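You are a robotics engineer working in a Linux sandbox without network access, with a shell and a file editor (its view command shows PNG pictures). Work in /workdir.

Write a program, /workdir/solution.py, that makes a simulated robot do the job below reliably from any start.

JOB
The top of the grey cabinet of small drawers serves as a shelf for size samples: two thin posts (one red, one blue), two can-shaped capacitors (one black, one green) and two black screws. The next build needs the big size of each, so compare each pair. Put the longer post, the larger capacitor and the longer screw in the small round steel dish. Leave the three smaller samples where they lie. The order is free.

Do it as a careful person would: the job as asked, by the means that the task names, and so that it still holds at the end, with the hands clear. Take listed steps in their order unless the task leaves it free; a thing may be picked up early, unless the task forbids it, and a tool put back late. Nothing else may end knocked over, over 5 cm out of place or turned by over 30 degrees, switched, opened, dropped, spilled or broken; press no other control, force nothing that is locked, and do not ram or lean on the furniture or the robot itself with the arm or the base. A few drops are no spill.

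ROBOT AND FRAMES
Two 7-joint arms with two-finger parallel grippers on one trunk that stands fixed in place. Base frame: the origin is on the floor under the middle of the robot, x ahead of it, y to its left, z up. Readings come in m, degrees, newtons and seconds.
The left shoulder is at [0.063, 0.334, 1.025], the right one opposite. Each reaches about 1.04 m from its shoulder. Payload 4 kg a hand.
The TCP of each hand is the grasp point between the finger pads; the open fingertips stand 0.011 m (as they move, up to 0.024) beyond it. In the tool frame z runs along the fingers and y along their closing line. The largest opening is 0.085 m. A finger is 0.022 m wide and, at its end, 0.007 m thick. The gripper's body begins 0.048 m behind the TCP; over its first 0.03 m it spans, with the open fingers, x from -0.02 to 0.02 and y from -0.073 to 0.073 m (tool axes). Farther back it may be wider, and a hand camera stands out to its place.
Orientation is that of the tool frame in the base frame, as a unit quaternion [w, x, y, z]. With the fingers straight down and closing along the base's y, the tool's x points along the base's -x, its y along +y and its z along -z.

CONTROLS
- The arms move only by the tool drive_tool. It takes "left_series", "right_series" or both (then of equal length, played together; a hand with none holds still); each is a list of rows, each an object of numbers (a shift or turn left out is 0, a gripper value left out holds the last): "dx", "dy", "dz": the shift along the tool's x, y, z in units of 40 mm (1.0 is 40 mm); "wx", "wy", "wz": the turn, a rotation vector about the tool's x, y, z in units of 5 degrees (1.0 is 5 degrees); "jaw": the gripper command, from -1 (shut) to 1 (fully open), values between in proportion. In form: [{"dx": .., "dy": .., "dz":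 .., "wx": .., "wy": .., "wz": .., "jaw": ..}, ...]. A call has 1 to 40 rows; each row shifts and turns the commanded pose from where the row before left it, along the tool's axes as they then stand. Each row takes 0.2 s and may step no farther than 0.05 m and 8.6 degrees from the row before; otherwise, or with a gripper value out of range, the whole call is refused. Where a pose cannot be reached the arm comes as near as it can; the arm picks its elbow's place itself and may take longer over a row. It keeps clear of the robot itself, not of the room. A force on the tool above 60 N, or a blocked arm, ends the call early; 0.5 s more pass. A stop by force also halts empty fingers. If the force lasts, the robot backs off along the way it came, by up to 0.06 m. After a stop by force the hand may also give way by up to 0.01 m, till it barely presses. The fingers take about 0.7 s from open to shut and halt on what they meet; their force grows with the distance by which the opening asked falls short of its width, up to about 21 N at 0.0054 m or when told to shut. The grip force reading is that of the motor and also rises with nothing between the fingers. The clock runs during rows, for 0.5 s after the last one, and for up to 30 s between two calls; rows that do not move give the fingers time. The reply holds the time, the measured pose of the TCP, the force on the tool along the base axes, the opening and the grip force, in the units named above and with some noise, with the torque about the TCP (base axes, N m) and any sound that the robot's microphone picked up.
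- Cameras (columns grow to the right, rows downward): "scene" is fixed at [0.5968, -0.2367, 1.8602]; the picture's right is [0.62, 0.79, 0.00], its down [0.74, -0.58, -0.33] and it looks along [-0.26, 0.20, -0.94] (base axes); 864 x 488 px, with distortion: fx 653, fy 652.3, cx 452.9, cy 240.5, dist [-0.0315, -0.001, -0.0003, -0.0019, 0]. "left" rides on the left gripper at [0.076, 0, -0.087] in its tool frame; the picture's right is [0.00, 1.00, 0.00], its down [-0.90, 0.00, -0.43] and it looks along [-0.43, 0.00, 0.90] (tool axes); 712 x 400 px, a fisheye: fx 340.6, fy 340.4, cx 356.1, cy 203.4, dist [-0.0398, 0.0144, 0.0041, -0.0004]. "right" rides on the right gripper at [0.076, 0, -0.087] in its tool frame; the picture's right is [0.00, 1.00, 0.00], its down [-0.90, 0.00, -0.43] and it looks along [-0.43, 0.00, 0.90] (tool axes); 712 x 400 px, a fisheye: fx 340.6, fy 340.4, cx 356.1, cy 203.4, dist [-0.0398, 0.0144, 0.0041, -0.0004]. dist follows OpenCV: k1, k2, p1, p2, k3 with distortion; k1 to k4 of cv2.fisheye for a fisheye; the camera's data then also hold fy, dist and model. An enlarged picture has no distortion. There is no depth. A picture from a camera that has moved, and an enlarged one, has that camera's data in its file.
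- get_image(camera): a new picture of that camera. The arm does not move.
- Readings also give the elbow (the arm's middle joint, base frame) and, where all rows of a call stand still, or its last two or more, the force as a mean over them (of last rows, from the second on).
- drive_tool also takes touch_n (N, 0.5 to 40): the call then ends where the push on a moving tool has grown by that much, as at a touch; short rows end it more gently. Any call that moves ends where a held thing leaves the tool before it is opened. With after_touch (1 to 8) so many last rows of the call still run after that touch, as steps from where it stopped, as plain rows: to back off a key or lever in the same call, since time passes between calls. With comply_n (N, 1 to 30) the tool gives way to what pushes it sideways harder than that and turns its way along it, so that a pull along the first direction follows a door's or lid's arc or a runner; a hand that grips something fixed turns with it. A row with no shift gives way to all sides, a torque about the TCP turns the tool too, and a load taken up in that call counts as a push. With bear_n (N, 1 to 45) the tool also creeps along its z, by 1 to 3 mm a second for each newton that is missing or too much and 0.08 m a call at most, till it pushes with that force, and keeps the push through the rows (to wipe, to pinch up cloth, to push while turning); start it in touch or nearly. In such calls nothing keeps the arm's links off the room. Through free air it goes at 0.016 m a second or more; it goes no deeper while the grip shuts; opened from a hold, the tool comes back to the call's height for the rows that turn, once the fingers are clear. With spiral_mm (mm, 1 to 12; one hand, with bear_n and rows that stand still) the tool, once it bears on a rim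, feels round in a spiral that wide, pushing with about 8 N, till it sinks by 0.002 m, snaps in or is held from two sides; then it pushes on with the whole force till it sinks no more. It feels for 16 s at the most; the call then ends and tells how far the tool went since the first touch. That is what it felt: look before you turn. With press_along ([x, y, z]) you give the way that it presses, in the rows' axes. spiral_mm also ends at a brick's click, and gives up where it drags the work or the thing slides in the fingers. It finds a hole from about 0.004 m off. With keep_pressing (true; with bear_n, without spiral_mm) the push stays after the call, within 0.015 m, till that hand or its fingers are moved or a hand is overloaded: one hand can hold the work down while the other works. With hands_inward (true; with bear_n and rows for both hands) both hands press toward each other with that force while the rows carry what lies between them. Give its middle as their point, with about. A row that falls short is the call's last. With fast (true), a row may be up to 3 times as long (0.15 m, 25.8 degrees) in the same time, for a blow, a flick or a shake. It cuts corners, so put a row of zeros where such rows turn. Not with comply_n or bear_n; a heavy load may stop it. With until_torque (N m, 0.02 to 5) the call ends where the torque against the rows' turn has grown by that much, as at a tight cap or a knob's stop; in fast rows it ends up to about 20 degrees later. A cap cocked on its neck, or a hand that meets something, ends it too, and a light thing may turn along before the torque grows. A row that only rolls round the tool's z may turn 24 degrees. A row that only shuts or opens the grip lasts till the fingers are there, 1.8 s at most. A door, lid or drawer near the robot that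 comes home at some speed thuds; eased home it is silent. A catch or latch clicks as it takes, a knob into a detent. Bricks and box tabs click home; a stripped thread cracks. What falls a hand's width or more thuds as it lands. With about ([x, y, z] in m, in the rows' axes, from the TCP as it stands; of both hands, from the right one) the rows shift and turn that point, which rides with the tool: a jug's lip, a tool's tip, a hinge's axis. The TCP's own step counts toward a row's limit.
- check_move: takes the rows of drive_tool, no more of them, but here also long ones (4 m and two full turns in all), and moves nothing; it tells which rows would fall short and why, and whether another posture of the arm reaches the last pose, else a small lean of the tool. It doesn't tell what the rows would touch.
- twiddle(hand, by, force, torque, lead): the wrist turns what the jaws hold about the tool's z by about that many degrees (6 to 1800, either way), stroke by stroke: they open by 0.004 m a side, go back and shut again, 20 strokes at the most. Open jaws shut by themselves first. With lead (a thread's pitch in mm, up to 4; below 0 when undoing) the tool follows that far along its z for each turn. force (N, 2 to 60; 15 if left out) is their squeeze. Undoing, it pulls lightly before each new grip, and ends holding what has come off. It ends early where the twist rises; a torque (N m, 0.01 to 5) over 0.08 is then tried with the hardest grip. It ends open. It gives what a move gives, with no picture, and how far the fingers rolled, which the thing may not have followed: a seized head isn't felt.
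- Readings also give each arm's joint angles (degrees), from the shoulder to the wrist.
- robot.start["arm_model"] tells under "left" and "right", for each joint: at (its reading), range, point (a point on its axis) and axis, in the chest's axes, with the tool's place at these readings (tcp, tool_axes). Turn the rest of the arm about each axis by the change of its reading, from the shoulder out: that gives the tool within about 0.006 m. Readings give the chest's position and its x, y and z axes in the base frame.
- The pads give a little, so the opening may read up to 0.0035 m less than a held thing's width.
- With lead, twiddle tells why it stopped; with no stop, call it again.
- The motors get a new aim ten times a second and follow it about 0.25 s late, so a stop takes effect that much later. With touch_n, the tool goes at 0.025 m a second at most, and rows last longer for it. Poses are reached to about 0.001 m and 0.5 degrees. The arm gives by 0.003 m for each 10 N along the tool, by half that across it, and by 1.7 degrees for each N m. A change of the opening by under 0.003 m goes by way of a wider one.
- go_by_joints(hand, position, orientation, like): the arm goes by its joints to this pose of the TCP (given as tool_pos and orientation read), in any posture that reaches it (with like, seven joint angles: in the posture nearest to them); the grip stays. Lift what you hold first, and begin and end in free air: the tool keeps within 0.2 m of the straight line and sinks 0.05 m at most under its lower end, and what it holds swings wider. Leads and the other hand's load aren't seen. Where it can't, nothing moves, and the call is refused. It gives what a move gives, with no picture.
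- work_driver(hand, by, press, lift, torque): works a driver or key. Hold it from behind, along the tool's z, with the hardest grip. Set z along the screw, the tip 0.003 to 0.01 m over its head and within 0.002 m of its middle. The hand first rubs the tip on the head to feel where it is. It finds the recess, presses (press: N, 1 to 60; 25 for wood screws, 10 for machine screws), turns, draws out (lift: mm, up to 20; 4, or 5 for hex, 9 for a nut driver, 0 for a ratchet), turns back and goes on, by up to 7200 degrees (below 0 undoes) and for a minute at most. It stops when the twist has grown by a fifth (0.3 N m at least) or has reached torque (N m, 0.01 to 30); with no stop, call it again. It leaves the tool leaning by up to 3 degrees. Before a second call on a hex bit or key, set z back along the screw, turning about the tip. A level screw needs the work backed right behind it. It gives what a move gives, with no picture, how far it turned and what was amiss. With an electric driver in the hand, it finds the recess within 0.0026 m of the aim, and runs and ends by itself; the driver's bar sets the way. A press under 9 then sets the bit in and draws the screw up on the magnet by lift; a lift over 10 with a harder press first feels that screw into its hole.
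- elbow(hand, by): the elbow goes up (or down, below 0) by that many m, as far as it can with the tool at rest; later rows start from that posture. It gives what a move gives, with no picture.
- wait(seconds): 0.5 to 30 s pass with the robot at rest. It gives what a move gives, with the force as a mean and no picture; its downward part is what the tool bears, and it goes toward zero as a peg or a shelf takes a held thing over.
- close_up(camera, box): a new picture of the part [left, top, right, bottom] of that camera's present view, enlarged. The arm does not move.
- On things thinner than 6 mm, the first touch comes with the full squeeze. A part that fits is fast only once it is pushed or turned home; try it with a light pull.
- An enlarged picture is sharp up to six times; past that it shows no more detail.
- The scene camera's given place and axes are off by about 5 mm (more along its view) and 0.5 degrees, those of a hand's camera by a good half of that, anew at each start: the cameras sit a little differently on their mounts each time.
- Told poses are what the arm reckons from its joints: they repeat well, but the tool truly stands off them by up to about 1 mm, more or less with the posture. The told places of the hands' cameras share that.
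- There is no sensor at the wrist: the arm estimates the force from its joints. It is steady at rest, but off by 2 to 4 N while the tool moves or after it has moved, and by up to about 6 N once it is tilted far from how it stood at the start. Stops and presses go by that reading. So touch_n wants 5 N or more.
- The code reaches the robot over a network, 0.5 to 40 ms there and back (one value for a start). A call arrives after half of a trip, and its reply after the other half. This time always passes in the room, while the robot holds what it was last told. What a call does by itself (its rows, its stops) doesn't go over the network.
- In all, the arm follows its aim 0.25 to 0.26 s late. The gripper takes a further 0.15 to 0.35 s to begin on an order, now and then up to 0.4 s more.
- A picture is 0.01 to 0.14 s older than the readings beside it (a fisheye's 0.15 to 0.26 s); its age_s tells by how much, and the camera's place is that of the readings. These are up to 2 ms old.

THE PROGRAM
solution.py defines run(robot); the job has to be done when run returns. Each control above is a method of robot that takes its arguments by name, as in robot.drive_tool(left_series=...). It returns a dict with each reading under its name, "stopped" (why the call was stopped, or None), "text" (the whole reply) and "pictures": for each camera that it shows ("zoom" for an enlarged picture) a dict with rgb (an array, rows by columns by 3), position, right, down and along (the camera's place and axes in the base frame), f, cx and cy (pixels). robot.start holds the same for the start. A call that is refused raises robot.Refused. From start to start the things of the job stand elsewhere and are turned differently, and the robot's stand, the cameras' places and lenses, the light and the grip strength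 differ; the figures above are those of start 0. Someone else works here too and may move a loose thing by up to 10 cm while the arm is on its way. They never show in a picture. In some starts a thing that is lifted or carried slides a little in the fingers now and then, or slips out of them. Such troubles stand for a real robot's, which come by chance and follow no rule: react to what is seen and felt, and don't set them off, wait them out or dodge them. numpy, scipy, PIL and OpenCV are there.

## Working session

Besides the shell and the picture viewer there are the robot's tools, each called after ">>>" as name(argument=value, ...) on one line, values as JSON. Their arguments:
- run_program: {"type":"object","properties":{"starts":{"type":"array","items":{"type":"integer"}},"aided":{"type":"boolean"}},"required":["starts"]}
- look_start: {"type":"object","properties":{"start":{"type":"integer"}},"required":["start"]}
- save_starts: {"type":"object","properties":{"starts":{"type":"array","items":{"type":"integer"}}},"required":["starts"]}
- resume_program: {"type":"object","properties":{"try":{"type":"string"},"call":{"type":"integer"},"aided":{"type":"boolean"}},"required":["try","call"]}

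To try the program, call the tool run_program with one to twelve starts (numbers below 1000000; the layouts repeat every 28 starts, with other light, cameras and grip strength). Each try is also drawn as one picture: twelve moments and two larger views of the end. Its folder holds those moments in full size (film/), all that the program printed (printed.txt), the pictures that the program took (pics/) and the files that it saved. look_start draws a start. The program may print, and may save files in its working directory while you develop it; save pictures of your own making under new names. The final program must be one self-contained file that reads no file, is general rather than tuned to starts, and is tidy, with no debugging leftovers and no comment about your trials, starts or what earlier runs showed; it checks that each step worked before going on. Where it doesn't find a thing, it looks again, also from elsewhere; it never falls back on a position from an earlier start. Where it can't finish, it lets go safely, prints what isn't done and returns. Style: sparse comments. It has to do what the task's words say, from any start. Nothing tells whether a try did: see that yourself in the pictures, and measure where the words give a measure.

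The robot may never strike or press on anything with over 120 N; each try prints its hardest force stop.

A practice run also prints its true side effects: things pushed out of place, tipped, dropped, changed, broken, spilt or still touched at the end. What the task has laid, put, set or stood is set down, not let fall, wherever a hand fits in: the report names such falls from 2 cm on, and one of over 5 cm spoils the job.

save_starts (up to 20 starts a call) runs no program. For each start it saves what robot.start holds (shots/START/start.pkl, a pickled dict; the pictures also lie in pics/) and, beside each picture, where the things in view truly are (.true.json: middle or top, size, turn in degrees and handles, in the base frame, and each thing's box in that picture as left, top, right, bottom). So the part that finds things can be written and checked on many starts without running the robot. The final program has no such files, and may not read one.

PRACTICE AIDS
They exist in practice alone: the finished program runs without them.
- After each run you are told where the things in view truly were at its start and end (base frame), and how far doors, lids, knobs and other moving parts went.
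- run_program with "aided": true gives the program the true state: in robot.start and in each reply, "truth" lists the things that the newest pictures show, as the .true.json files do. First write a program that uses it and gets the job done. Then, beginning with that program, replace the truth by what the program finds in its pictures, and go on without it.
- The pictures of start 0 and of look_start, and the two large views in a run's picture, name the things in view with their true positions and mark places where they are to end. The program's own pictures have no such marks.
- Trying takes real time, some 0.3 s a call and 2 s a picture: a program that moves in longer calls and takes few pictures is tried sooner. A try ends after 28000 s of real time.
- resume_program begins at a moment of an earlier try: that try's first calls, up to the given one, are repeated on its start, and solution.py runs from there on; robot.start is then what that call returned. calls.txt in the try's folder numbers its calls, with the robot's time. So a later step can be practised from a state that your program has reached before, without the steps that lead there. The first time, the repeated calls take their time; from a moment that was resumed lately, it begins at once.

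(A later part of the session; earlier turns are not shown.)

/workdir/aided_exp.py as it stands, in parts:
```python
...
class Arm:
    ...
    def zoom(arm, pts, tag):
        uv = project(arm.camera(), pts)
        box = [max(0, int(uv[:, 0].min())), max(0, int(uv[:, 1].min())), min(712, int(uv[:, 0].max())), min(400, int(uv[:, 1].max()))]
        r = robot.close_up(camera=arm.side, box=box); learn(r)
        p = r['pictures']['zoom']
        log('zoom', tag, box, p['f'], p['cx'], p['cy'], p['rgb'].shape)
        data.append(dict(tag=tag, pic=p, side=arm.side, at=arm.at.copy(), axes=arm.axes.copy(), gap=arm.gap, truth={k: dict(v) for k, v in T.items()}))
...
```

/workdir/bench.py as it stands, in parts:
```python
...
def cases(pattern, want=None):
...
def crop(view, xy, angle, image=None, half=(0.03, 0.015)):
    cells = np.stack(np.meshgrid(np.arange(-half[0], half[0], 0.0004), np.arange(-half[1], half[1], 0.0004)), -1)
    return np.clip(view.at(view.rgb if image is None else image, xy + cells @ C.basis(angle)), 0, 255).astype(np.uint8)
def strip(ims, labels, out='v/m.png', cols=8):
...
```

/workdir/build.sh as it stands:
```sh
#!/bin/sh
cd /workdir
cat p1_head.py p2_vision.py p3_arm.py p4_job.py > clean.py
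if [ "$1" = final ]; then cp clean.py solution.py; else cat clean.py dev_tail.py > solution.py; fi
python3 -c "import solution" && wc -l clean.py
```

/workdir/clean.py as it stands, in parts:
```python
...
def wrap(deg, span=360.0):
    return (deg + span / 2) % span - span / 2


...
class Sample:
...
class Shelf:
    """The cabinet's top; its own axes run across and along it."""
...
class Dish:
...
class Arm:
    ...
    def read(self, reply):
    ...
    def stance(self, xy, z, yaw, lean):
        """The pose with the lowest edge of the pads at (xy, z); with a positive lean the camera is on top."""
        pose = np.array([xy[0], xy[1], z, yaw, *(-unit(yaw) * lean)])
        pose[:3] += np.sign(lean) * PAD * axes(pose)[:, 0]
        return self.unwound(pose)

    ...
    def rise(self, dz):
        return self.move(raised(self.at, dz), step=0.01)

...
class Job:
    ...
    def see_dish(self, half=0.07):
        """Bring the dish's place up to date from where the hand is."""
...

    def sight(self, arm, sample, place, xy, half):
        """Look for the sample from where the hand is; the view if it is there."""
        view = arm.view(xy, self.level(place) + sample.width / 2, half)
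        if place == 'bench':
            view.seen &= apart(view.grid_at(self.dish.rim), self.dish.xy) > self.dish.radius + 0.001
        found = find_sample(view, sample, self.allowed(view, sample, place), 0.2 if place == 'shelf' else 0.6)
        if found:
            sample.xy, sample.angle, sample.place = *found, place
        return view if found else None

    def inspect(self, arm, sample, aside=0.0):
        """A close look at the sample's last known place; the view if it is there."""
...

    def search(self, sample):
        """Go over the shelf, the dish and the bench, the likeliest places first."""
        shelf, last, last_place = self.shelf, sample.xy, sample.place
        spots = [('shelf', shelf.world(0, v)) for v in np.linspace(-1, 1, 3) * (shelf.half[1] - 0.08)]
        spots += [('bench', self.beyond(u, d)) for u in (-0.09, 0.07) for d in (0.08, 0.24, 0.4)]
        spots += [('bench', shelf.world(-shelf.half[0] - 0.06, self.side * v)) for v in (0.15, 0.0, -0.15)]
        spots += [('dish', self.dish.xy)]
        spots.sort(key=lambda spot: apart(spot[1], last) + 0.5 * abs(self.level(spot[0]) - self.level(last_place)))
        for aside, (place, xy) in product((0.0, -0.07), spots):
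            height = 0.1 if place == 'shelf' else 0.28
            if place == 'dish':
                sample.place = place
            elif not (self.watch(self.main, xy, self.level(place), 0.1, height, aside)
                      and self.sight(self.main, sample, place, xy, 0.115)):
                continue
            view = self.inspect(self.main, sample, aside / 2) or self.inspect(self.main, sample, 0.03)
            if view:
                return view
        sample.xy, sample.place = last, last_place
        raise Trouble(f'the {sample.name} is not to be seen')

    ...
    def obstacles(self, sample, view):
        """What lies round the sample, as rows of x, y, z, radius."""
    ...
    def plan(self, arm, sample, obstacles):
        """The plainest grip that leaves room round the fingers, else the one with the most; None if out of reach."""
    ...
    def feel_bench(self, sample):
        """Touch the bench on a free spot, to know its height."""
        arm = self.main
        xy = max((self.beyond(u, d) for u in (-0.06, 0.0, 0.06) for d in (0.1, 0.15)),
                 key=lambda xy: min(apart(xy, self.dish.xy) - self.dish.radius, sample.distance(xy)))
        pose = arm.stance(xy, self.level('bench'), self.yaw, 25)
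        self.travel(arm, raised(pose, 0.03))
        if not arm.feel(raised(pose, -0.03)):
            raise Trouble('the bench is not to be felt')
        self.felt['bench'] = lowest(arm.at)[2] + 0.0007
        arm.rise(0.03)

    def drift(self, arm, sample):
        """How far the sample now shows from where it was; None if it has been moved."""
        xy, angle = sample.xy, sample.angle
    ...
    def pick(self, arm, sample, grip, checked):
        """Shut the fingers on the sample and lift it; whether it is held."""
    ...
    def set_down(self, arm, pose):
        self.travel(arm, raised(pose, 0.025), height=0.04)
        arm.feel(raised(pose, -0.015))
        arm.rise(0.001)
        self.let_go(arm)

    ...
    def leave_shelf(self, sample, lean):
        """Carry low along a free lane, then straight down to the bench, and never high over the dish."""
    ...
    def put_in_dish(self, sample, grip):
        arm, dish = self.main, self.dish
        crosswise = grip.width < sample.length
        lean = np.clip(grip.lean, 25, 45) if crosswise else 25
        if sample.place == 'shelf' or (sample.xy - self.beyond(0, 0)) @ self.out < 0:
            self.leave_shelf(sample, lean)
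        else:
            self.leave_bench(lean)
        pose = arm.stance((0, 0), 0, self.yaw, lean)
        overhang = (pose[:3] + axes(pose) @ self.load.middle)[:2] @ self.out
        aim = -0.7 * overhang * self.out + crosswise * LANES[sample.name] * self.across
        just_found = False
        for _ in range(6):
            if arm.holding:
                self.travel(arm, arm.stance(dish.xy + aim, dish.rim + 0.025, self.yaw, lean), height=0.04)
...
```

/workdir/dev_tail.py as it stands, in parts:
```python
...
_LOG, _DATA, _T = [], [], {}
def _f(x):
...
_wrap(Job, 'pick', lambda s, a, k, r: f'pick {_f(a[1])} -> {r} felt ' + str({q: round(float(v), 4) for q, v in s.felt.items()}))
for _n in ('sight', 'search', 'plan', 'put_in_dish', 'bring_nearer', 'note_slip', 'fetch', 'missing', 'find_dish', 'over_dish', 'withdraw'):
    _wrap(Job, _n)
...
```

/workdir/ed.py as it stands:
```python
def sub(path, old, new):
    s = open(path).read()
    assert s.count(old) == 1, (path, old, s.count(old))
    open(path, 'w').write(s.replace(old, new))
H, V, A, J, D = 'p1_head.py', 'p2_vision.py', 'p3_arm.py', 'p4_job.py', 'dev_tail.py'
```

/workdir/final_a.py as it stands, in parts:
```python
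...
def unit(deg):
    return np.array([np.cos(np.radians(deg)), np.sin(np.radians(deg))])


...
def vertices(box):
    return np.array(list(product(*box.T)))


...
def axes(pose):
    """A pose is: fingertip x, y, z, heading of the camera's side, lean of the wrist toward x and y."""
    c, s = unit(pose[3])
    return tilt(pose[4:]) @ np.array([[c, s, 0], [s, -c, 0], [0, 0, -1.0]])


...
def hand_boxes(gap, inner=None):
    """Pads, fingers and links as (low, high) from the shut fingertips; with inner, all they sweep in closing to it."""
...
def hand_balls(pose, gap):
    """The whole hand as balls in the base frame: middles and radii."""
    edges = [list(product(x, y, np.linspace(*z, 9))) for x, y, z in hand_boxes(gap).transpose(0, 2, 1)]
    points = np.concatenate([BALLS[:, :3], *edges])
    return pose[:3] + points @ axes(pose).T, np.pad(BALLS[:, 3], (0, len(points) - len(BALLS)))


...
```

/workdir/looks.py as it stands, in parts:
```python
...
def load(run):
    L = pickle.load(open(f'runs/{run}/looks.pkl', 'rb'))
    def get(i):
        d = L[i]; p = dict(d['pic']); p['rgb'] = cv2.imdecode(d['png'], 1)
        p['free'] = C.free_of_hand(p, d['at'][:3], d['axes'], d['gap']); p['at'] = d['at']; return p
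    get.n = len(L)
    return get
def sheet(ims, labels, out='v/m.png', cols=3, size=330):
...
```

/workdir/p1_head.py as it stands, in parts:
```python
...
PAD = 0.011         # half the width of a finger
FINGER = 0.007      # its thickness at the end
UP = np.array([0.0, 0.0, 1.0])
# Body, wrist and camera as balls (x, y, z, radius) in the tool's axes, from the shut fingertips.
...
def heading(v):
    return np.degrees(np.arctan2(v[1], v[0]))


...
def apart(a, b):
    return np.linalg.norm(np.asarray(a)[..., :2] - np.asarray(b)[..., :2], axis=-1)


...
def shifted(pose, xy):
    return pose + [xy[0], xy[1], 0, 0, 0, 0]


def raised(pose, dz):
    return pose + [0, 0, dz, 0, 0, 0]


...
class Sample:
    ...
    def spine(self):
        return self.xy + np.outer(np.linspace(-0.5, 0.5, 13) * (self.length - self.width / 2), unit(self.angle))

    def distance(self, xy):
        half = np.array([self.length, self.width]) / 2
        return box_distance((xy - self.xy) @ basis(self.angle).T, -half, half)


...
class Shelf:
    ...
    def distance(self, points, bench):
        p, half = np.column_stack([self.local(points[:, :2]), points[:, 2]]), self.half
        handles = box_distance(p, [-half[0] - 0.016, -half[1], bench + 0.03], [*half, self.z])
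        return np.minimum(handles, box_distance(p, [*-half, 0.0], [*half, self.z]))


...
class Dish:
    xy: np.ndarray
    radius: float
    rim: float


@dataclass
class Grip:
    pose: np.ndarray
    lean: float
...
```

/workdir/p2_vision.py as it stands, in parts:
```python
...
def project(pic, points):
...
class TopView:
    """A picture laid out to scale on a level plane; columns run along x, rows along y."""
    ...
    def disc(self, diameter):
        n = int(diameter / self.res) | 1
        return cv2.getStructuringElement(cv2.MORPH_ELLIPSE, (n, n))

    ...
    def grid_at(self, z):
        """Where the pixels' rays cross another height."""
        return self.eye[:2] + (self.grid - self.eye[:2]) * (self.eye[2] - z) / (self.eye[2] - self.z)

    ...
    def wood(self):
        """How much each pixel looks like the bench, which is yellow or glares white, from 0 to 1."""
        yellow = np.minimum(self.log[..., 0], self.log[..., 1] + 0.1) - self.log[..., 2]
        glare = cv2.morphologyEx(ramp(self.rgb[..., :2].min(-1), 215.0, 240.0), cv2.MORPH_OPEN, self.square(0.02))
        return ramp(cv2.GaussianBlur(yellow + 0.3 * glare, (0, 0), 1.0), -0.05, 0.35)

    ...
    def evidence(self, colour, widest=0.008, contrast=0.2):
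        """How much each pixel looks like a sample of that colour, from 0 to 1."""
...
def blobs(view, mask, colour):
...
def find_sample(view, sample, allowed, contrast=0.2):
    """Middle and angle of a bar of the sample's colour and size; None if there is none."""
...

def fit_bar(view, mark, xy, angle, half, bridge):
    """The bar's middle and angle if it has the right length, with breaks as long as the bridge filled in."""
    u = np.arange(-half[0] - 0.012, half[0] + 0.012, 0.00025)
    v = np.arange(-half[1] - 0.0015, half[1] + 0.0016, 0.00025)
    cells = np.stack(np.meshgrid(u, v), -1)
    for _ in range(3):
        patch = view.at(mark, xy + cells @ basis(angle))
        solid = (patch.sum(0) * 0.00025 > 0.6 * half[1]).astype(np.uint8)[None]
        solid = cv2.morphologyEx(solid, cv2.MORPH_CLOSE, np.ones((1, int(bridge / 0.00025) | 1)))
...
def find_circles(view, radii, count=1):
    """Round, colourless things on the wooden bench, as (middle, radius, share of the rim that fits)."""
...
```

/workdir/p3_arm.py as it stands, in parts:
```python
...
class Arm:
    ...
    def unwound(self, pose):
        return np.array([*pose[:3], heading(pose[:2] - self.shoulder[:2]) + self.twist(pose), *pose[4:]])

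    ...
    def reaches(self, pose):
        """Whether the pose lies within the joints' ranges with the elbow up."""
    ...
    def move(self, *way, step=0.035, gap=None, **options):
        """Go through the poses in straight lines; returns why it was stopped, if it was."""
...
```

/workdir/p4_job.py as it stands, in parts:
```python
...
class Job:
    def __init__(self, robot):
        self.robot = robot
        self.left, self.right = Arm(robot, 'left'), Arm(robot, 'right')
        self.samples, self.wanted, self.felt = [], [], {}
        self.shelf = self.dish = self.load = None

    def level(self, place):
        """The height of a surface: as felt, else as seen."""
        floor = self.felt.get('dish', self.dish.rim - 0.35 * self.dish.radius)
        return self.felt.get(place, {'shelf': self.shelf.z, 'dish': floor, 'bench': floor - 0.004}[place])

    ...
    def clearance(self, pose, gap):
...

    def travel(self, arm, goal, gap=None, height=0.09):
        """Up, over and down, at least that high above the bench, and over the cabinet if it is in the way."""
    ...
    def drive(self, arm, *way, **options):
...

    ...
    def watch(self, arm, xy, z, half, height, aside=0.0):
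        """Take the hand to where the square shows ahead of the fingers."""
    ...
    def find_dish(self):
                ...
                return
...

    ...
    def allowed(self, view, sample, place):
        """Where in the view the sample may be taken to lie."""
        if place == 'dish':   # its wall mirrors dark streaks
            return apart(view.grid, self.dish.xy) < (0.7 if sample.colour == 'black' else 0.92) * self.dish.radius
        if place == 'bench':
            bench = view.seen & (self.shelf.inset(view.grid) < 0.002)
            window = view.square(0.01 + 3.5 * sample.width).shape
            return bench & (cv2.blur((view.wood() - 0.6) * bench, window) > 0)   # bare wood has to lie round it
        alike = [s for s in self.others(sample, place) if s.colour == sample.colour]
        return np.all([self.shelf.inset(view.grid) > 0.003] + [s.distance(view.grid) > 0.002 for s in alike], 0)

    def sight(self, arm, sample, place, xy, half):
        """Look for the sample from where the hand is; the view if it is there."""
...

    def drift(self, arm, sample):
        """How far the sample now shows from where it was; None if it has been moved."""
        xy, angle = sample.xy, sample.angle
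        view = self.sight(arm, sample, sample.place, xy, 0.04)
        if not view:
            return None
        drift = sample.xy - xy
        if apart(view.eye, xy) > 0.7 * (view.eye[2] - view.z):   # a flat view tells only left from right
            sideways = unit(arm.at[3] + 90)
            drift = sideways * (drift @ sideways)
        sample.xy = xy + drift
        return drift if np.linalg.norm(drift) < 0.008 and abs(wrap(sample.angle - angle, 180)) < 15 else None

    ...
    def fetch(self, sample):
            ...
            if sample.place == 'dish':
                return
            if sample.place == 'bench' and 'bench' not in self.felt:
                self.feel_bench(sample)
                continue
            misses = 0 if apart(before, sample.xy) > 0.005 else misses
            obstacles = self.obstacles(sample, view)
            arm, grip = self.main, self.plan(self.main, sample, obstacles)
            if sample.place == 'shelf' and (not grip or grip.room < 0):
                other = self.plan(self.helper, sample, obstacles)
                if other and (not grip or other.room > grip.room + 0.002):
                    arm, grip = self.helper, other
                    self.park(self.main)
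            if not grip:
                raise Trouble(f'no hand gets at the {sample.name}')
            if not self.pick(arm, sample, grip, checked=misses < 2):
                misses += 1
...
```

```bash
cd /workdir; ls shots | head -30 | tr '\n' ' '; python3 - <<'E'
import json,glob
seen=set()
for f in sorted(glob.glob('shots/*/pics/*.true.json'))[:9]:
    j=json.load(open(f))
    things=j if isinstance(j,list) else j.get('things',j)
    for t in things:
        n=t.get('name') if isinstance(t,dict) else t
        if n in seen: continue
        if isinstance(t,dict) and (t.get('middle',[0,0,1])[2]<0.8 and 'drawer' in n or 'cabinet' in n or 'dish' in n or 'long' in n or 'large' in n):
            seen.add(n); print(f[6:9],{k:v for k,v in t.items() if k!='box'})
E
python3 - <<'E'
import json,cv2,numpy as np,sys
sys.path.insert(0,'/workdir')
import solution as S
ims=[]
for n in ('019','069'):
    f=f'/workdir/runs/027_start65/pics/{n}_zoom'
    j=json.load(open(f+'.json')); pic={k:(np.array(v) if isinstance(v,list) else v) for k,v in j.items()}
    im=cv2.imread(f+'.png'); ims.append(cv2.resize(im,(700,700)))
cv2.imwrite('/tmp/sheet.png',np.hstack(ims))
E
```

```text
0 1 10 11 12 13 14 15 16 17 18 19 2 20 21 22 23 24 25 26 27 3 4 5 6 7 8 9 0/p {'name': 'long standoff', 'centre': [0.491, -0.078, 1.053], 'size': [0.035, 0.005, 0.005], 'yaw': -90.0, 'tilt': 15, 'foot_top_z': [1.049, 1.056]}
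0/p {'name': 'steel parts dish', 'centre': [0.532, 0.2, 0.759], 'size': [0.08, 0.078, 0.018], 'yaw': 26.0, 'tilt': 0, 'foot_top_z': [0.75, 0.768]}
0/p {'name': 'large capacitor', 'centre': [0.492, -0.171, 1.056], 'size': [0.022, 0.012, 0.012], 'yaw': -90.0, 'tilt': 15, 'foot_top_z': [1.048, 1.064]}
0/p {'name': 'long screw', 'centre': [0.491, -0.274, 1.053], 'size': [0.033, 0.006, 0.006], 'yaw': -90.0, 'tilt': 15, 'foot_top_z': [1.049, 1.056]}
```

View /tmp/sheet.png

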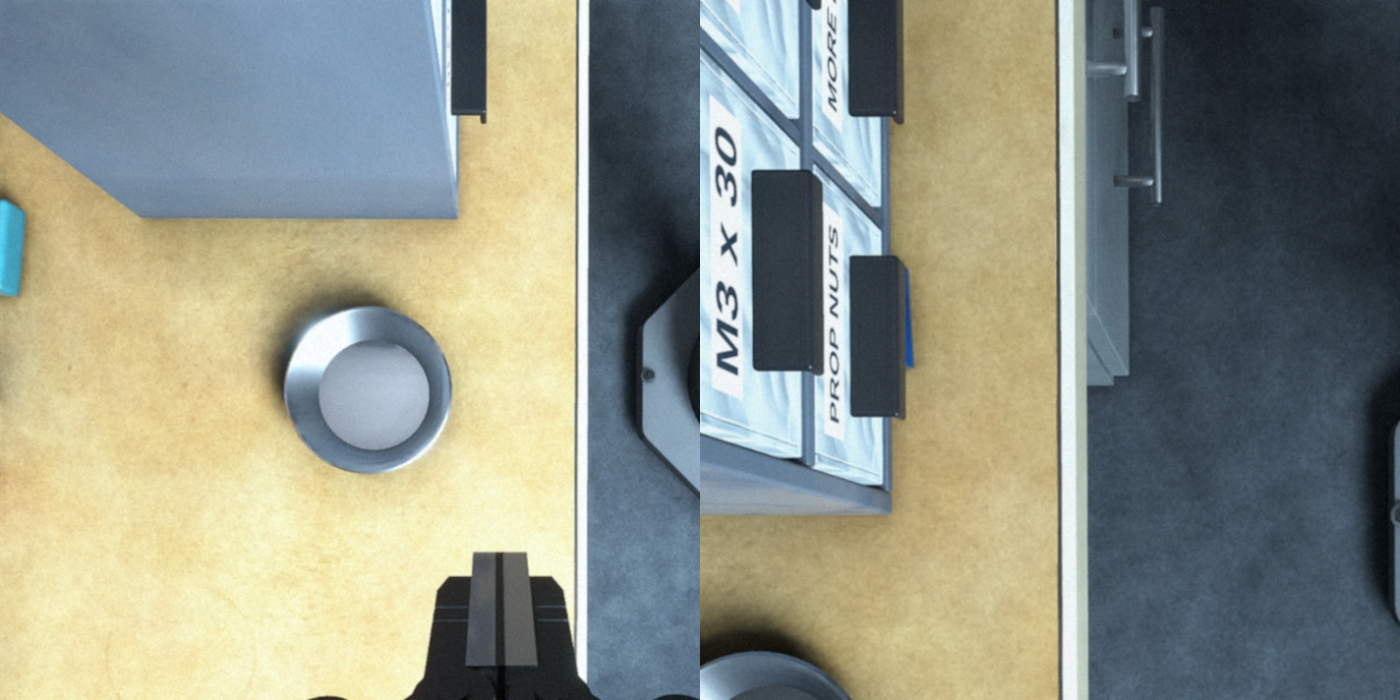

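```bash
cd /workdir; cat > /tmp/rake.py <<'E'
import sys; sys.path.insert(0,'/workdir')
import numpy as np, cv2
from itertools import product
import final_a as S
res=[]
for gap in (0,0.03,0.06):
  B=S.hand_boxes(gap)
  for lean,dirn,yaw in product(range(20,76,5),range(95,181,5),range(0,360,10)):
    pose=np.array([0,0,0,yaw,*(S.unit(dirn)*lean)],float)
    P,R=S.hand_balls(pose,gap)
    dz=np.max(R-P[:,2])+0.0003; z=P[:,2]+dz
    lim=np.where(z+R>0.028,-0.018,-0.0003)
    dx=np.min(lim-P[:,0]-R)
    A=S.axes(pose); best={}
    for d in (0.003,0.005,0.008):
        m=-9
        for b in (B[0],B[5],B[1],B[6]):
            q=(S.vertices(b)@A.T+[dx,0,dz])[:,[0,2]]*1000
            m=max(m,cv2.pointPolygonTest(cv2.convexHull(q.astype(np.float32)),(-d*1000,3.0),True))
        best[d]=m
    res.append((best[0.003],best[0.005],best[0.008],gap,lean,dirn,yaw,dx*1000,dz*1000))
res=np.array(res); np.set_printoptions(precision=2,suppress=True,linewidth=150)
for L in (45,50,55,60,65,70,75):
    r=res[res[:,4]==L]; print(r[np.argsort(-r[:,0])[:2]])
E
python3 /tmp/rake.py
```

```text
[[ -7.98  -6.91  -4.91   0.    45.   125.   180.   -18.78   8.68]
 [ -8.22  -6.87  -5.53   0.    45.   130.   190.   -18.71   8.77]]
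[[ -8.05  -6.95  -4.34   0.06  50.   120.   180.   -21.17  26.2 ]
 [ -8.26  -6.5   -4.27   0.06  50.   125.   180.   -20.13  25.03]]
[[ -6.45  -5.25  -3.64   0.06  55.   130.   180.   -17.72  26.25]
 [ -6.85  -5.41  -3.89   0.06  55.   125.   180.   -19.01  28.08]]
[[ -6.17  -4.43  -1.84   0.    60.   180.     0.    -5.99   9.72]
 [ -6.17  -4.43  -1.84   0.03  60.   180.     0.    -5.41   9.38]]
[[ -4.74  -2.92  -0.2    0.06  65.   170.   350.    -6.15   7.83]
 [ -4.74  -2.92  -0.2    0.03  65.   170.   350.    -7.91   9.9 ]]
[[ -3.26  -1.37   1.47   0.06  70.   160.   340.   -11.39   8.66]
 [ -3.26  -1.37   1.47   0.03  70.   160.   340.   -10.58  10.33]]
[[ -1.29   0.67   1.94   0.    75.   155.   330.    -5.36  11.42]
 [ -1.56   0.39   2.7    0.06  75.   150.   330.   -16.43   9.43]]
```

```bash
cd /workdir
cat bench.py; cat > t62.py <<'E'
import json,glob,sys,cv2,numpy as np, importlib
sys.path.insert(0,'.')
S=importlib.import_module(sys.argv[1])
d='runs/027_start62'
job=S.Job.__new__(S.Job); job.samples=[]; job.felt={}
job.shelf=S.Shelf(np.array([0.52,-0.15]),np.array([0.08,0.2]),0.0,1.05); job.dish=S.Dish(np.array([0.552,0.172]),0.04,0.768); job.side=1
class A:
    def view(self,xy,z,half): return S.TopView(self.pic,xy,z,half,0.0003)
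ims=[]
for f in sorted(glob.glob(d+'/pics/*zoom.json'))[10:34]:
    j=json.load(open(f)); pic={k:(np.array(v) if isinstance(v,list) else v) for k,v in j.items()}
    pic['rgb']=cv2.imread(f[:-5]+'.png')[...,::-1].copy(); u=S.project(pic,[0.513,0.156,0.753])
    if not (0<u[0]<pic['rgb'].shape[1] and 0<u[1]<pic['rgb'].shape[0]): continue
    a=A(); a.pic=pic
    v=S.TopView(pic,np.array([0.552,0.172]),0.768,0.07,0.0006); c=S.find_circles(v,[0.04])
    job.dish.xy=c[0][0] if c else np.array([0.552,0.172])
    s=S.Sample('blue',0.037,0.006,np.array([0.513,0.156]),90,'bench','post')
    r=job.sight(a,s,'bench',s.xy,0.07)
    print(f[-13:-10],np.round(pic['position'],3),bool(c),np.round(job.dish.xy,4),bool(r),np.round(s.xy,4),round(s.angle))
E
python3 t62.py final_a
```

```text
"""Replays the sight calls of dev runs. cases(glob) yields (tag, job, view, sample, place, old result)."""
import re, glob, os, numpy as np, looks as Lk, clean as C
from numpy import array, float64
def cases(pattern, want=None):
    for d in sorted(glob.glob('runs/' + pattern)):
        if not os.path.exists(d + '/looks.pkl') or not os.path.exists(d + '/log.txt'): continue
        g = None
        job = C.Job.__new__(C.Job); job.felt = {'shelf': 1.05, 'dish': 0.754, 'bench': 0.75}; job.samples = []; idx = None
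        for l in open(d + '/log.txt'):
            if l.startswith('  look'): idx = int(l.split('#')[1])
            elif l.startswith('survey_shelf') and 'True' in l:
                job.shelf = eval(re.search(r'Shelf\(.*?z=np.float64\([\d.]+\)\)', l)[0], {'Shelf': C.Shelf, 'array': array, 'np': np})
                job.samples = [C.Sample(c, float(L), float(W), array(eval(xy)), -90.0) for c, xy, L, W in re.findall(r'([a-z]+)(\[[^\]]*\])([\d.]+)x([\d.]+)', l)]
                for k, n in ((1, 'post'), (3, 'screw'), (5, 'capacitor')): job.samples[k].name = n
            elif l.startswith('survey_dish True'):
                job.dish = eval(re.search(r'Dish\(.*?rim=np.float64\([\d.]+\)\)', l)[0], {'Dish': C.Dish, 'array': array, 'np': np})
            elif l.startswith('see_dish True'): job.dish.xy = array(eval(l.split('True')[1]))
            elif l.startswith('sight') and job.samples:
                m = re.match(r'sight \[\w+ <(\w+) (\w+) (\[.*?\]) (-?\d+)> (\w+) (\[.*?\]) ([\d.]+)\] -> (\w+)', l)
                if not m: continue
                s = next(s for s in job.samples if s.name == m[1]); place, xy, half = m[5], array(eval(m[6])), float(m[7])
                old = (array(eval(m[3])), float(m[4])) if m[8] == 'view' else None
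                if want and not want(s, place, half, old): continue
                g = g or Lk.load(d[5:])
                view = C.TopView(g(idx), xy, job.felt[place] + s.width / 2, half, 0.0003 if half < 0.08 else 0.0004)
                yield f'{d[5:].replace("start", "")}#{idx}', job, view, s, place, old
def crop(view, xy, angle, image=None, half=(0.03, 0.015)):
    cells = np.stack(np.meshgrid(np.arange(-half[0], half[0], 0.0004), np.arange(-half[1], half[1], 0.0004)), -1)
    return np.clip(view.at(view.rgb if image is None else image, xy + cells @ C.basis(angle)), 0, 255).astype(np.uint8)
def strip(ims, labels, out='v/m.png', cols=8):
    import cv2
    tiles = []
    for im, l in zip(ims, labels):
        t = np.zeros((im.shape[0] + 24, im.shape[1] + 2, 3), np.uint8); t[24:, :-2] = im[..., ::-1]
        for k, part in enumerate(l.split('\n')): cv2.putText(t, part, (1, 10 + 11 * k), 0, 0.36, (0, 255, 255), 1)
        tiles.append(t)
    while len(tiles) % cols: tiles.append(np.zeros_like(tiles[0]))
    cv2.imwrite(out, np.vstack([np.hstack(tiles[i:i + cols]) for i in range(0, len(tiles), cols)]))
036 [0.551 0.193 0.978] True [0.5533 0.1719] False [0.513 0.156] 90
037 [0.551 0.193 0.978] True [0.5532 0.1721] False [0.513 0.156] 90
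040 [0.551 0.193 0.978] True [0.5532 0.172 ] False [0.513 0.156] 90
041 [0.551 0.193 0.978] True [0.5532 0.1721] False [0.513 0.156] 90
043 [0.582 0.193 0.978] True [0.5536 0.1721] False [0.513 0.156] 90
044 [0.582 0.193 0.978] True [0.5535 0.1709] False [0.513 0.156] 90
046 [0.59  0.214 1.164] True [0.5533 0.1717] False [0.513 0.156] 90
049 [0.43  0.212 1.164] True [0.5521 0.1711] False [0.513 0.156] 90
051 [0.514 0.174 0.974] True [0.5528 0.1716] False [0.513 0.156] 90
052 [0.514 0.174 0.974] True [0.5529 0.1716] False [0.513 0.156] 90
055 [0.544 0.171 0.975] True [0.5531 0.1718] False [0.513 0.156] 90
056 [0.544 0.171 0.975] True [0.5531 0.1718] False [0.513 0.156] 90
071 [0.517 0.053 1.291] False [0.552 0.172] False [0.513 0.156] 90
084 [0.516 0.195 0.98 ] True [0.5526 0.1719] False [0.513 0.156] 90
085 [0.516 0.195 0.98 ] True [0.5527 0.172 ] False [0.513 0.156] 90
```

```bash
cd /workdir; cp p1_head.py p1_a.bak; cp p2_vision.py p2_a.bak; cp p4_job.py p4_a.bak; python3 - <<'E'
from ed import *
sub(V,'''def fit_bar(view''','''def find_part(view, sample, allowed, edge):
    """Middle and angle of what shows of a sample that the edge partly hides; None if nothing does."""
    mask = view.evidence(sample.colour, sample.width + 0.006, 0.6) * allowed > 0.5
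    for s in blobs(view, cv2.morphologyEx(mask.astype(np.uint8), cv2.MORPH_CLOSE, view.disc(0.002)), sample.colour):
        if (0.3 < s.length / sample.length < 1.2 and 0.45 < s.width / sample.width < 1.5
                and np.any(s.distance(view.grid[edge]) < 0.001)):
            return s.xy, s.angle
    return None


def fit_bar(view''')
sub(J,'''        if place == 'bench':
            view.seen &= apart(view.grid_at(self.dish.rim), self.dish.xy) > self.dish.radius + 0.001
        found = find_sample(view, sample, self.allowed(view, sample, place), 0.2 if place == 'shelf' else 0.6)
''','''        from_rim = self.dish.beside(view)
        if place == 'bench':
            view.seen &= from_rim > 0.001
        allowed = self.allowed(view, sample, place)
        found = find_sample(view, sample, allowed, 0.2 if place == 'shelf' else 0.6)
        if not found and place == 'bench' and sample not in self.freed:
            found = find_part(view, sample, allowed, from_rim < 0.002)
''')
sub(H,'''    radius: float
    rim: float
''','''    radius: float
    rim: float

    def beside(self, view):
        """How far outside the rim each pixel's ray passes."""
        return apart(view.grid_at(self.rim), self.xy) - self.radius
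''')
sub(J,'''        self.samples, self.wanted, self.felt = [], [], {}
''','''        self.samples, self.wanted, self.felt, self.freed = [], [], {}, {}
''')
sub(J,'''    def drift(self, arm, sample):''','''    def free_from_dish(self, sample):
        """Slide the dish a little way off a sample that lies close by its rim; whether that was tried."""
        arm, dish, bench = self.main, self.dish, self.level('bench')
        if sample in self.freed or sample.distance(dish.xy) > dish.radius + 0.012:
            return False
        self.freed[sample] = np.zeros(2)
        self.watch(arm, dish.xy, dish.rim, 0.06, 0.12)
        view = arm.view(dish.xy, bench, 0.08)
        taken = view.grid[view.seen & (view.wood() < 0.3) & (dish.beside(view) > 0.004)]
        away = heading(dish.xy - min(sample.spine(), key=lambda xy: apart(xy, dish.xy)))
        for turn, lean, flip in product((0, 25, -25, 50, -50), (15, 0, -10), (180, 0)):
            way, z = unit(away + turn), bench + max(sample.width, 0.007) + 0.002 + PAD * abs(unit(lean)[1])
            pose = arm.unwound(np.array([*(dish.xy - (dish.radius + PAD) * way), z, away + turn + flip, *(lean * way)]))
            start, end = shifted(pose, -0.008 * way), shifted(pose, SLIDE * way)
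            if (np.sum(apart(taken, dish.xy + SLIDE * way) < dish.radius + 0.003) * view.res**2 < 3e-5
                    and apart(sum(self.freed.values()), -SLIDE * way) < 1.4 * SLIDE
                    and all(arm.reaches(p) and self.clearance(p, 0) > 0.006 for p in (raised(start, 0.05), start, end))):
                self.travel(arm, raised(start, 0.05), gap=0)
                if not arm.move(start, step=0.005, touch_n=10):
                    arm.move(end, step=0.004, touch_n=10)
                    self.freed[sample] = max(0, (arm.at - pose)[:2] @ way) * way
                back = shifted(arm.at, -0.006 * way)
                self.drive(arm, back, raised(back, 0.05), step=0.01)
                self.find_dish()
                break
        return True

    def drift(self, arm, sample):''')
sub(J,'''            if sample.place == 'shelf' and (not grip or grip.room < 0):''','''            if sample.place == 'bench' and (misses or not grip or grip.room < 0.0015) and self.free_from_dish(sample):
                continue
            if sample.place == 'shelf' and (not grip or grip.room < 0):''')
sub(H,'''UP = np.array''','''SLIDE = 0.028       # how far the dish may be pushed off a sample
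UP = np.array''')
E
sed -i "s/'missing', 'find_dish'/'missing', 'free_from_dish', 'find_dish'/" dev_tail.py
./build.sh; sed -i 's/job.samples=\[\]; job.felt={}/job.samples=[]; job.felt={}; job.freed={}/' t62.py; python3 t62.py clean
cat > t_part.py <<'E'
# false stubs round the rim in logged looks at the dish
import sys, re, numpy as np, clean as C, bench as B, looks as Lk, glob
from multiprocessing import Pool
def one(d):
    out=[]; n=0; ims=[]
    for tag,job,view,s,place,old in B.cases(d, lambda s,place,half,old: place!='shelf'):
        g=one.cache.setdefault(d, Lk.load(d)); pic=g(int(tag.split('#')[1]))
        u=C.project(pic,[*job.dish.xy,0.768])
        if not (0<u[0]<pic['rgb'].shape[1] and 0<u[1]<pic['rgb'].shape[0]): continue
        for t in (job.samples[1],job.samples[3],job.samples[5]):
            v=C.TopView(pic,job.dish.xy,0.753,0.07,0.0003 if place=='dish' else 0.0004); rim=job.dish.beside(v); v.seen&=rim>0.001
            f=C.find_part(v,t,job.allowed(v,t,'bench'),rim<0.002); n+=1
            if f: out.append((f'{tag}\n{t.name}',B.crop(v,f[0],f[1])))
    return n,out
one.cache={}
if __name__=='__main__':
    ds=[d[5:] for p in sys.argv[1:] for d in sorted(glob.glob('runs/'+p))]
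    with Pool(4) as P: R=P.map(one,ds)
    hits=[h for _,o in R for h in o]; print(sum(n for n,_ in R),'checks',len(hits),'hits')
    if hits: B.strip([h[1] for h in hits[:48]],[h[0] for h in hits[:48]],'/tmp/sheet.png')
E
nproc; time python3 t_part.py '015*' '017*' '018*' '019*' '020*' '021*' '022*'
```

```text
1252 clean.py
036 [0.551 0.193 0.978] True [0.5533 0.1719] True [0.5138 0.146 ] 95
037 [0.551 0.193 0.978] True [0.5532 0.1721] True [0.5138 0.1463] 95
040 [0.551 0.193 0.978] True [0.5532 0.172 ] True [0.5137 0.1464] 96
041 [0.551 0.193 0.978] True [0.5532 0.1721] True [0.5138 0.146 ] 95
043 [0.582 0.193 0.978] True [0.5536 0.1721] True [0.5136 0.1445] 100
044 [0.582 0.193 0.978] True [0.5535 0.1709] True [0.5133 0.1438] 102
046 [0.59  0.214 1.164] True [0.5533 0.1717] True [0.5135 0.1462] 95
049 [0.43  0.212 1.164] True [0.5521 0.1711] True [0.5143 0.1541] 92
051 [0.514 0.174 0.974] True [0.5528 0.1716] True [0.5142 0.1493] 93
052 [0.514 0.174 0.974] True [0.5529 0.1716] True [0.5142 0.1493] 93
055 [0.544 0.171 0.975] True [0.5531 0.1718] True [0.5138 0.1472] 94
056 [0.544 0.171 0.975] True [0.5531 0.1718] True [0.5138 0.1472] 94
071 [0.517 0.053 1.291] False [0.552 0.172] False [0.513 0.156] 90
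084 [0.516 0.195 0.98 ] True [0.5526 0.1719] True [0.5141 0.1487] 94
085 [0.516 0.195 0.98 ] True [0.5527 0.172 ] True [0.5139 0.149 ] 94
2
1143 checks 86 hits
real	2m4.125s
user	2m48.643s
sys	1m2.016s
```

View /tmp/sheet.png

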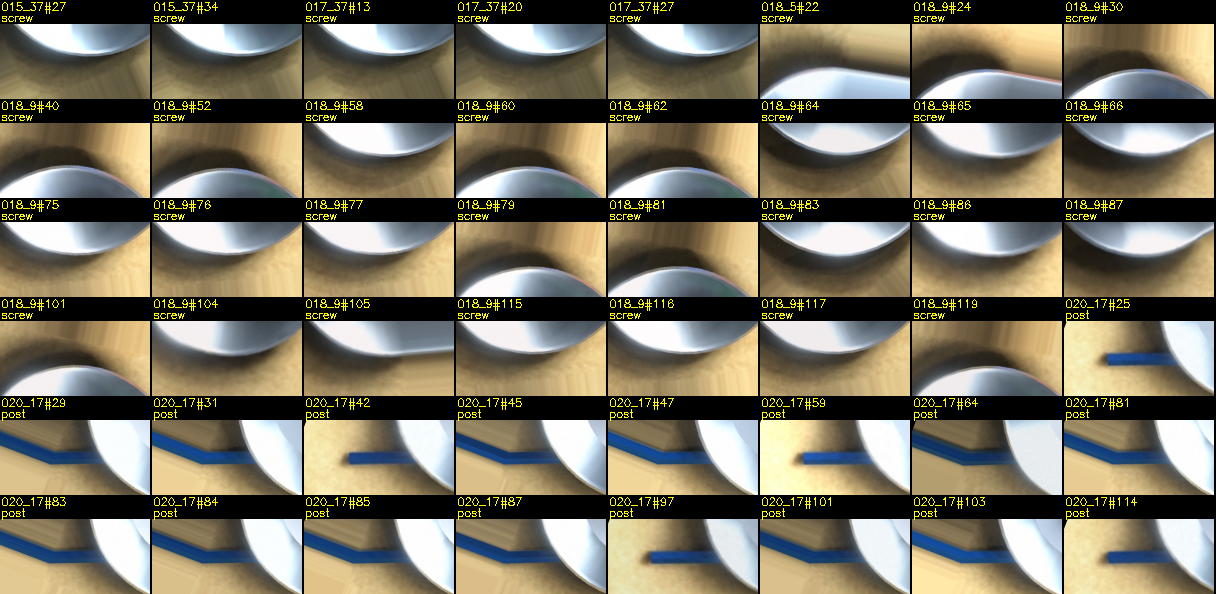

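```bash
cd /workdir; cat > t_w.py <<'E'
import numpy as np, clean as C, bench as B, cv2
for pat in ('018*','019*','020*','021*'):
    last=None
    for tag,job,view,s,place,old in B.cases(pat, lambda s,place,half,old: place=='bench' and s.name=='screw' and old is not None):
        if last==tag.split('#')[0]+str(view.res): continue
        last=tag.split('#')[0]+str(view.res)
        s.xy,s.angle=old; m=(s.distance(view.grid)<0)&(view.evidence('black',s.width+0.006,0.6)>0.5)
        y=cv2.GaussianBlur(np.minimum(view.log[...,0],view.log[...,1]+0.1)-view.log[...,2],(0,0),1.0)
        print(tag,view.res,np.round(np.percentile(y[m],[10,50,90]),2),np.median(view.rgb[m],0), 'round',np.round(np.median(y[(s.distance(view.grid)<0.006)&(s.distance(view.grid)>0.002)]),2))
import looks as Lk
for d,idxs in (('015_start37',(27,)),('018_start9',(40,64,66,87,104,116)),('018_start5',(22,))):
    for tag,job,view,s,place,old in B.cases(d, lambda s,place,half,old: place!='shelf'):
        k=int(tag.split('#')[1])
        if k not in idxs: continue
        t=job.samples[3]; v=C.TopView(Lk.load(d)(k),job.dish.xy,0.753,0.07,0.0003); rim=job.dish.beside(v); v.seen&=rim>0.001
        m=(v.evidence('black',t.width+0.006,0.6)>0.5)&(rim<0.006)
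        y=cv2.GaussianBlur(np.minimum(v.log[...,0],v.log[...,1]+0.1)-v.log[...,2],(0,0),1.0)
        print('shadow',tag,np.round(np.percentile(y[m],[10,50,90]),2),np.median(v.rgb[m],0))
E
python3 t_w.py
```

```text
018_10#58 0.0004 [-0.12 -0.02  0.22] [35. 36. 34.] round 0.4
018_10#59 0.0003 [-0.18 -0.06  0.17] [45. 44. 44.] round 0.4
018_5#36 0.0004 [-0.21 -0.1   0.16] [45. 48. 51.] round 0.32
018_5#37 0.0003 [-0.24 -0.15  0.1 ] [52. 52. 56.] round 0.34
019_17#39 0.0004 [-0.29 -0.18  0.09] [65. 67. 73.] round 0.39
019_17#40 0.0003 [-0.32 -0.12  0.33] [42. 39. 42.] round 0.39
019_23#43 0.0004 [-0.16 -0.03  0.18] [29. 30. 30.] round 0.4
019_23#44 0.0003 [-0.19 -0.09  0.17] [38. 37. 37.] round 0.42
019_5#37 0.0004 [-0.28 -0.13  0.14] [25. 28. 32.] round 0.38
019_5#38 0.0003 [-0.35 -0.15  0.26] [23. 26. 29.] round 0.38
020_23#53 0.0004 [-0.24 -0.06  0.26] [43. 44. 44.] round 0.39
020_23#54 0.0003 [-0.21 -0.09  0.32] [27. 28. 25.] round 0.4
020_5#37 0.0004 [-0.18 -0.08  0.18] [33. 36. 37.] round 0.36
020_5#38 0.0003 [-0.23 -0.14  0.14] [46. 47. 48.] round 0.38
shadow 015_37#27 [-0.05  0.04  0.18] [50. 51. 49.]
shadow 018_9#40 [0.02 0.14 0.4 ] [46. 44. 41.]
shadow 018_9#64 [0.04 0.12 0.21] [46. 45. 41.]
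shadow 018_9#66 [-0.03  0.06  0.14] [52. 52. 49.]
shadow 018_9#87 [-0.02  0.06  0.14] [48. 48. 46.]
shadow 018_9#104 [0.   0.15 0.29] [57. 53. 47.]
shadow 018_9#116 [0.03 0.28 0.38] [45. 40. 32.]
shadow 018_5#22 [0.11 0.21 0.27] [60. 56. 47.]
```

```bash
cd /workdir; python3 - <<'E'
from ed import *
import re
v=open(V).read()
a=v.index('def find_part('); b=v.index('def fit_bar(')
open(V,'w').write(v[:a]+'''def find_part(view, sample, allowed, edge):
    """Middle and angle of what shows of a sample that the edge partly hides; None if nothing does."""
    wood = view.wood()
    mask = (view.evidence(sample.colour, sample.width + 0.006, 0.6) * allowed > 0.5).astype(np.uint8)
    parts = [(np.median(wood[s.distance(view.grid) < 0]), s)
             for s in blobs(view, cv2.morphologyEx(mask, cv2.MORPH_CLOSE, view.disc(0.002)), sample.colour)
             if 0.25 < s.length / sample.length < 1.2 and 0.45 < s.width / sample.width < 1.7
             and np.any(s.distance(view.grid[edge]) < 0.001)]
    yellow, part = min(parts, key=lambda p: p[0], default=(1, None))
    return (part.xy, part.angle) if yellow < 0.2 else None


'''+v[b:])
sub(J,'''    def sight(self, arm, sample, place, xy, half):''','''    def sight(self, arm, sample, place, xy, half, partly=False):''')
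sub(J,'''        found = find_sample(view, sample, allowed, 0.2 if place == 'shelf' else 0.6)
        if not found and place == 'bench' and sample not in self.freed:
            found = find_part(view, sample, allowed, from_rim < 0.002)
''','''        if partly:
            found = find_part(view, sample, allowed, from_rim < 0.002)
        else:
            found = find_sample(view, sample, allowed, 0.2 if place == 'shelf' else 0.6)
''')
sub(J,'''        sample.xy, sample.place = last, last_place
''','''        if sample not in self.freed and self.look_under_rim(sample) and self.free_from_dish(sample):
            return self.inspect(self.main, sample) or self.search(sample)
        sample.xy, sample.place = last, last_place
''')
sub(J,'''    def search(self, sample):''','''    def look_under_rim(self, sample):
        """Whether a part of the sample shows from under the dish's rim."""
        dish = self.dish
        return any(self.watch(self.main, dish.xy, dish.rim, half, 0.08, aside) and self.see_dish()
                   and self.sight(self.main, sample, 'bench', dish.xy, 0.07, partly=True)
                   for half, aside in ((0.06, 0.0), (0.06, -0.13), (0.06, 0.13), (0.16, 0.0)))

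    def search(self, sample):''')
sub(J,'''        arm, dish, bench = self.main, self.dish, self.level('bench')
        if sample in self.freed or sample.distance(dish.xy) > dish.radius + 0.012:
            return False
        self.freed[sample] = np.zeros(2)
''','''        arm, dish = self.main, self.dish
        if sample in self.freed or sample.distance(dish.xy) > dish.radius + 0.012:
            return False
        self.freed[sample] = np.zeros(2)
        bench = self.felt.get('bench') or self.feel_bench(sample)
''')
sub(J,'''        """Touch the bench on a free spot, to know its height."""''','''        """Touch the bench on a free spot; its height."""''')
sub(J,'''        arm.rise(0.03)

    def free_from_dish''','''        arm.rise(0.03)
        return self.felt['bench']

    def free_from_dish''')
E
./build.sh; awk 'length>120' clean.py
cat > rim_tail.py <<'E'


# practice only: leave the wanted samples close by the dish's rim, then let the job go on
import os as _os
_gb = Job.get_bearings
def _bearings(self):
    _gb(self)
    rng, arm, shelf, dish = np.random.default_rng(int.from_bytes(_os.urandom(4), 'little')), self.main, self.shelf, self.dish
    k = int(rng.choice([0, 0, 1, 1, 2]))
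    s = self.wanted[k]
    for _ in range(4):
        view = self.inspect(arm, s) or self.search(s)
        grip = self.plan(arm, s, self.obstacles(s, view))
        if self.pick(arm, s, grip, True): break
    self.leave_shelf(s, 25)
    while True:
        b = rng.uniform(0, 360); yaw = self.yaw + 45 + wrap(b + 90 + rng.uniform(-20, 20) - self.yaw - 45, 180)
        xy = dish.xy + unit(b) * (dish.radius + 0.024 + s.width / 2)
        pose = arm.stance(xy, self.level('bench'), yaw, 25)
        if all(arm.reaches(p) and self.clearance(p, 0.02) > 0.01 for p in (pose, raised(pose, 0.06))): break
    self.travel(arm, raised(pose, 0.04), height=0.04); self.set_down(arm, pose); arm.rise(0.03)
    depth = rng.uniform(0.001, 0.009)
    way = unit(b)
    for lean, flip in product((15, 0, -10), (180, 0)):
        p = arm.unwound(np.array([*(dish.xy - (dish.radius + PAD) * way), dish.rim - 0.009 + PAD * abs(unit(lean)[1]), b + flip, *(lean * way)]))
        start, end = shifted(p, -0.008 * way), shifted(p, (0.024 + depth) * way)
        if all(arm.reaches(q) and self.clearance(q, 0) > 0.006 for q in (raised(start, 0.05), start, end)):
            self.travel(arm, raised(start, 0.05), gap=0); arm.move(start, step=0.005, touch_n=10); arm.move(end, step=0.004, touch_n=10)
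            back = shifted(arm.at, -0.006 * way); self.drive(arm, back, raised(back, 0.05), step=0.01); break
    self.find_dish()
    s.place, s.xy = 'bench', xy
    _LOG.append(f'RIM {s.name} bearing {b:.0f} depth {depth:.4f} {_f(xy)} dish {_f(dish.xy)}'); print(_LOG[-1])
    return self.wanted
Job.get_bearings = _bearings
E
cat clean.py dev_tail.py rim_tail.py > solution.py; python3 -c "import solution"
```

```text
1266 clean.py
                    and all(arm.reaches(p) and self.clearance(p, 0) > 0.006 for p in (raised(start, 0.05), start, end))):
```

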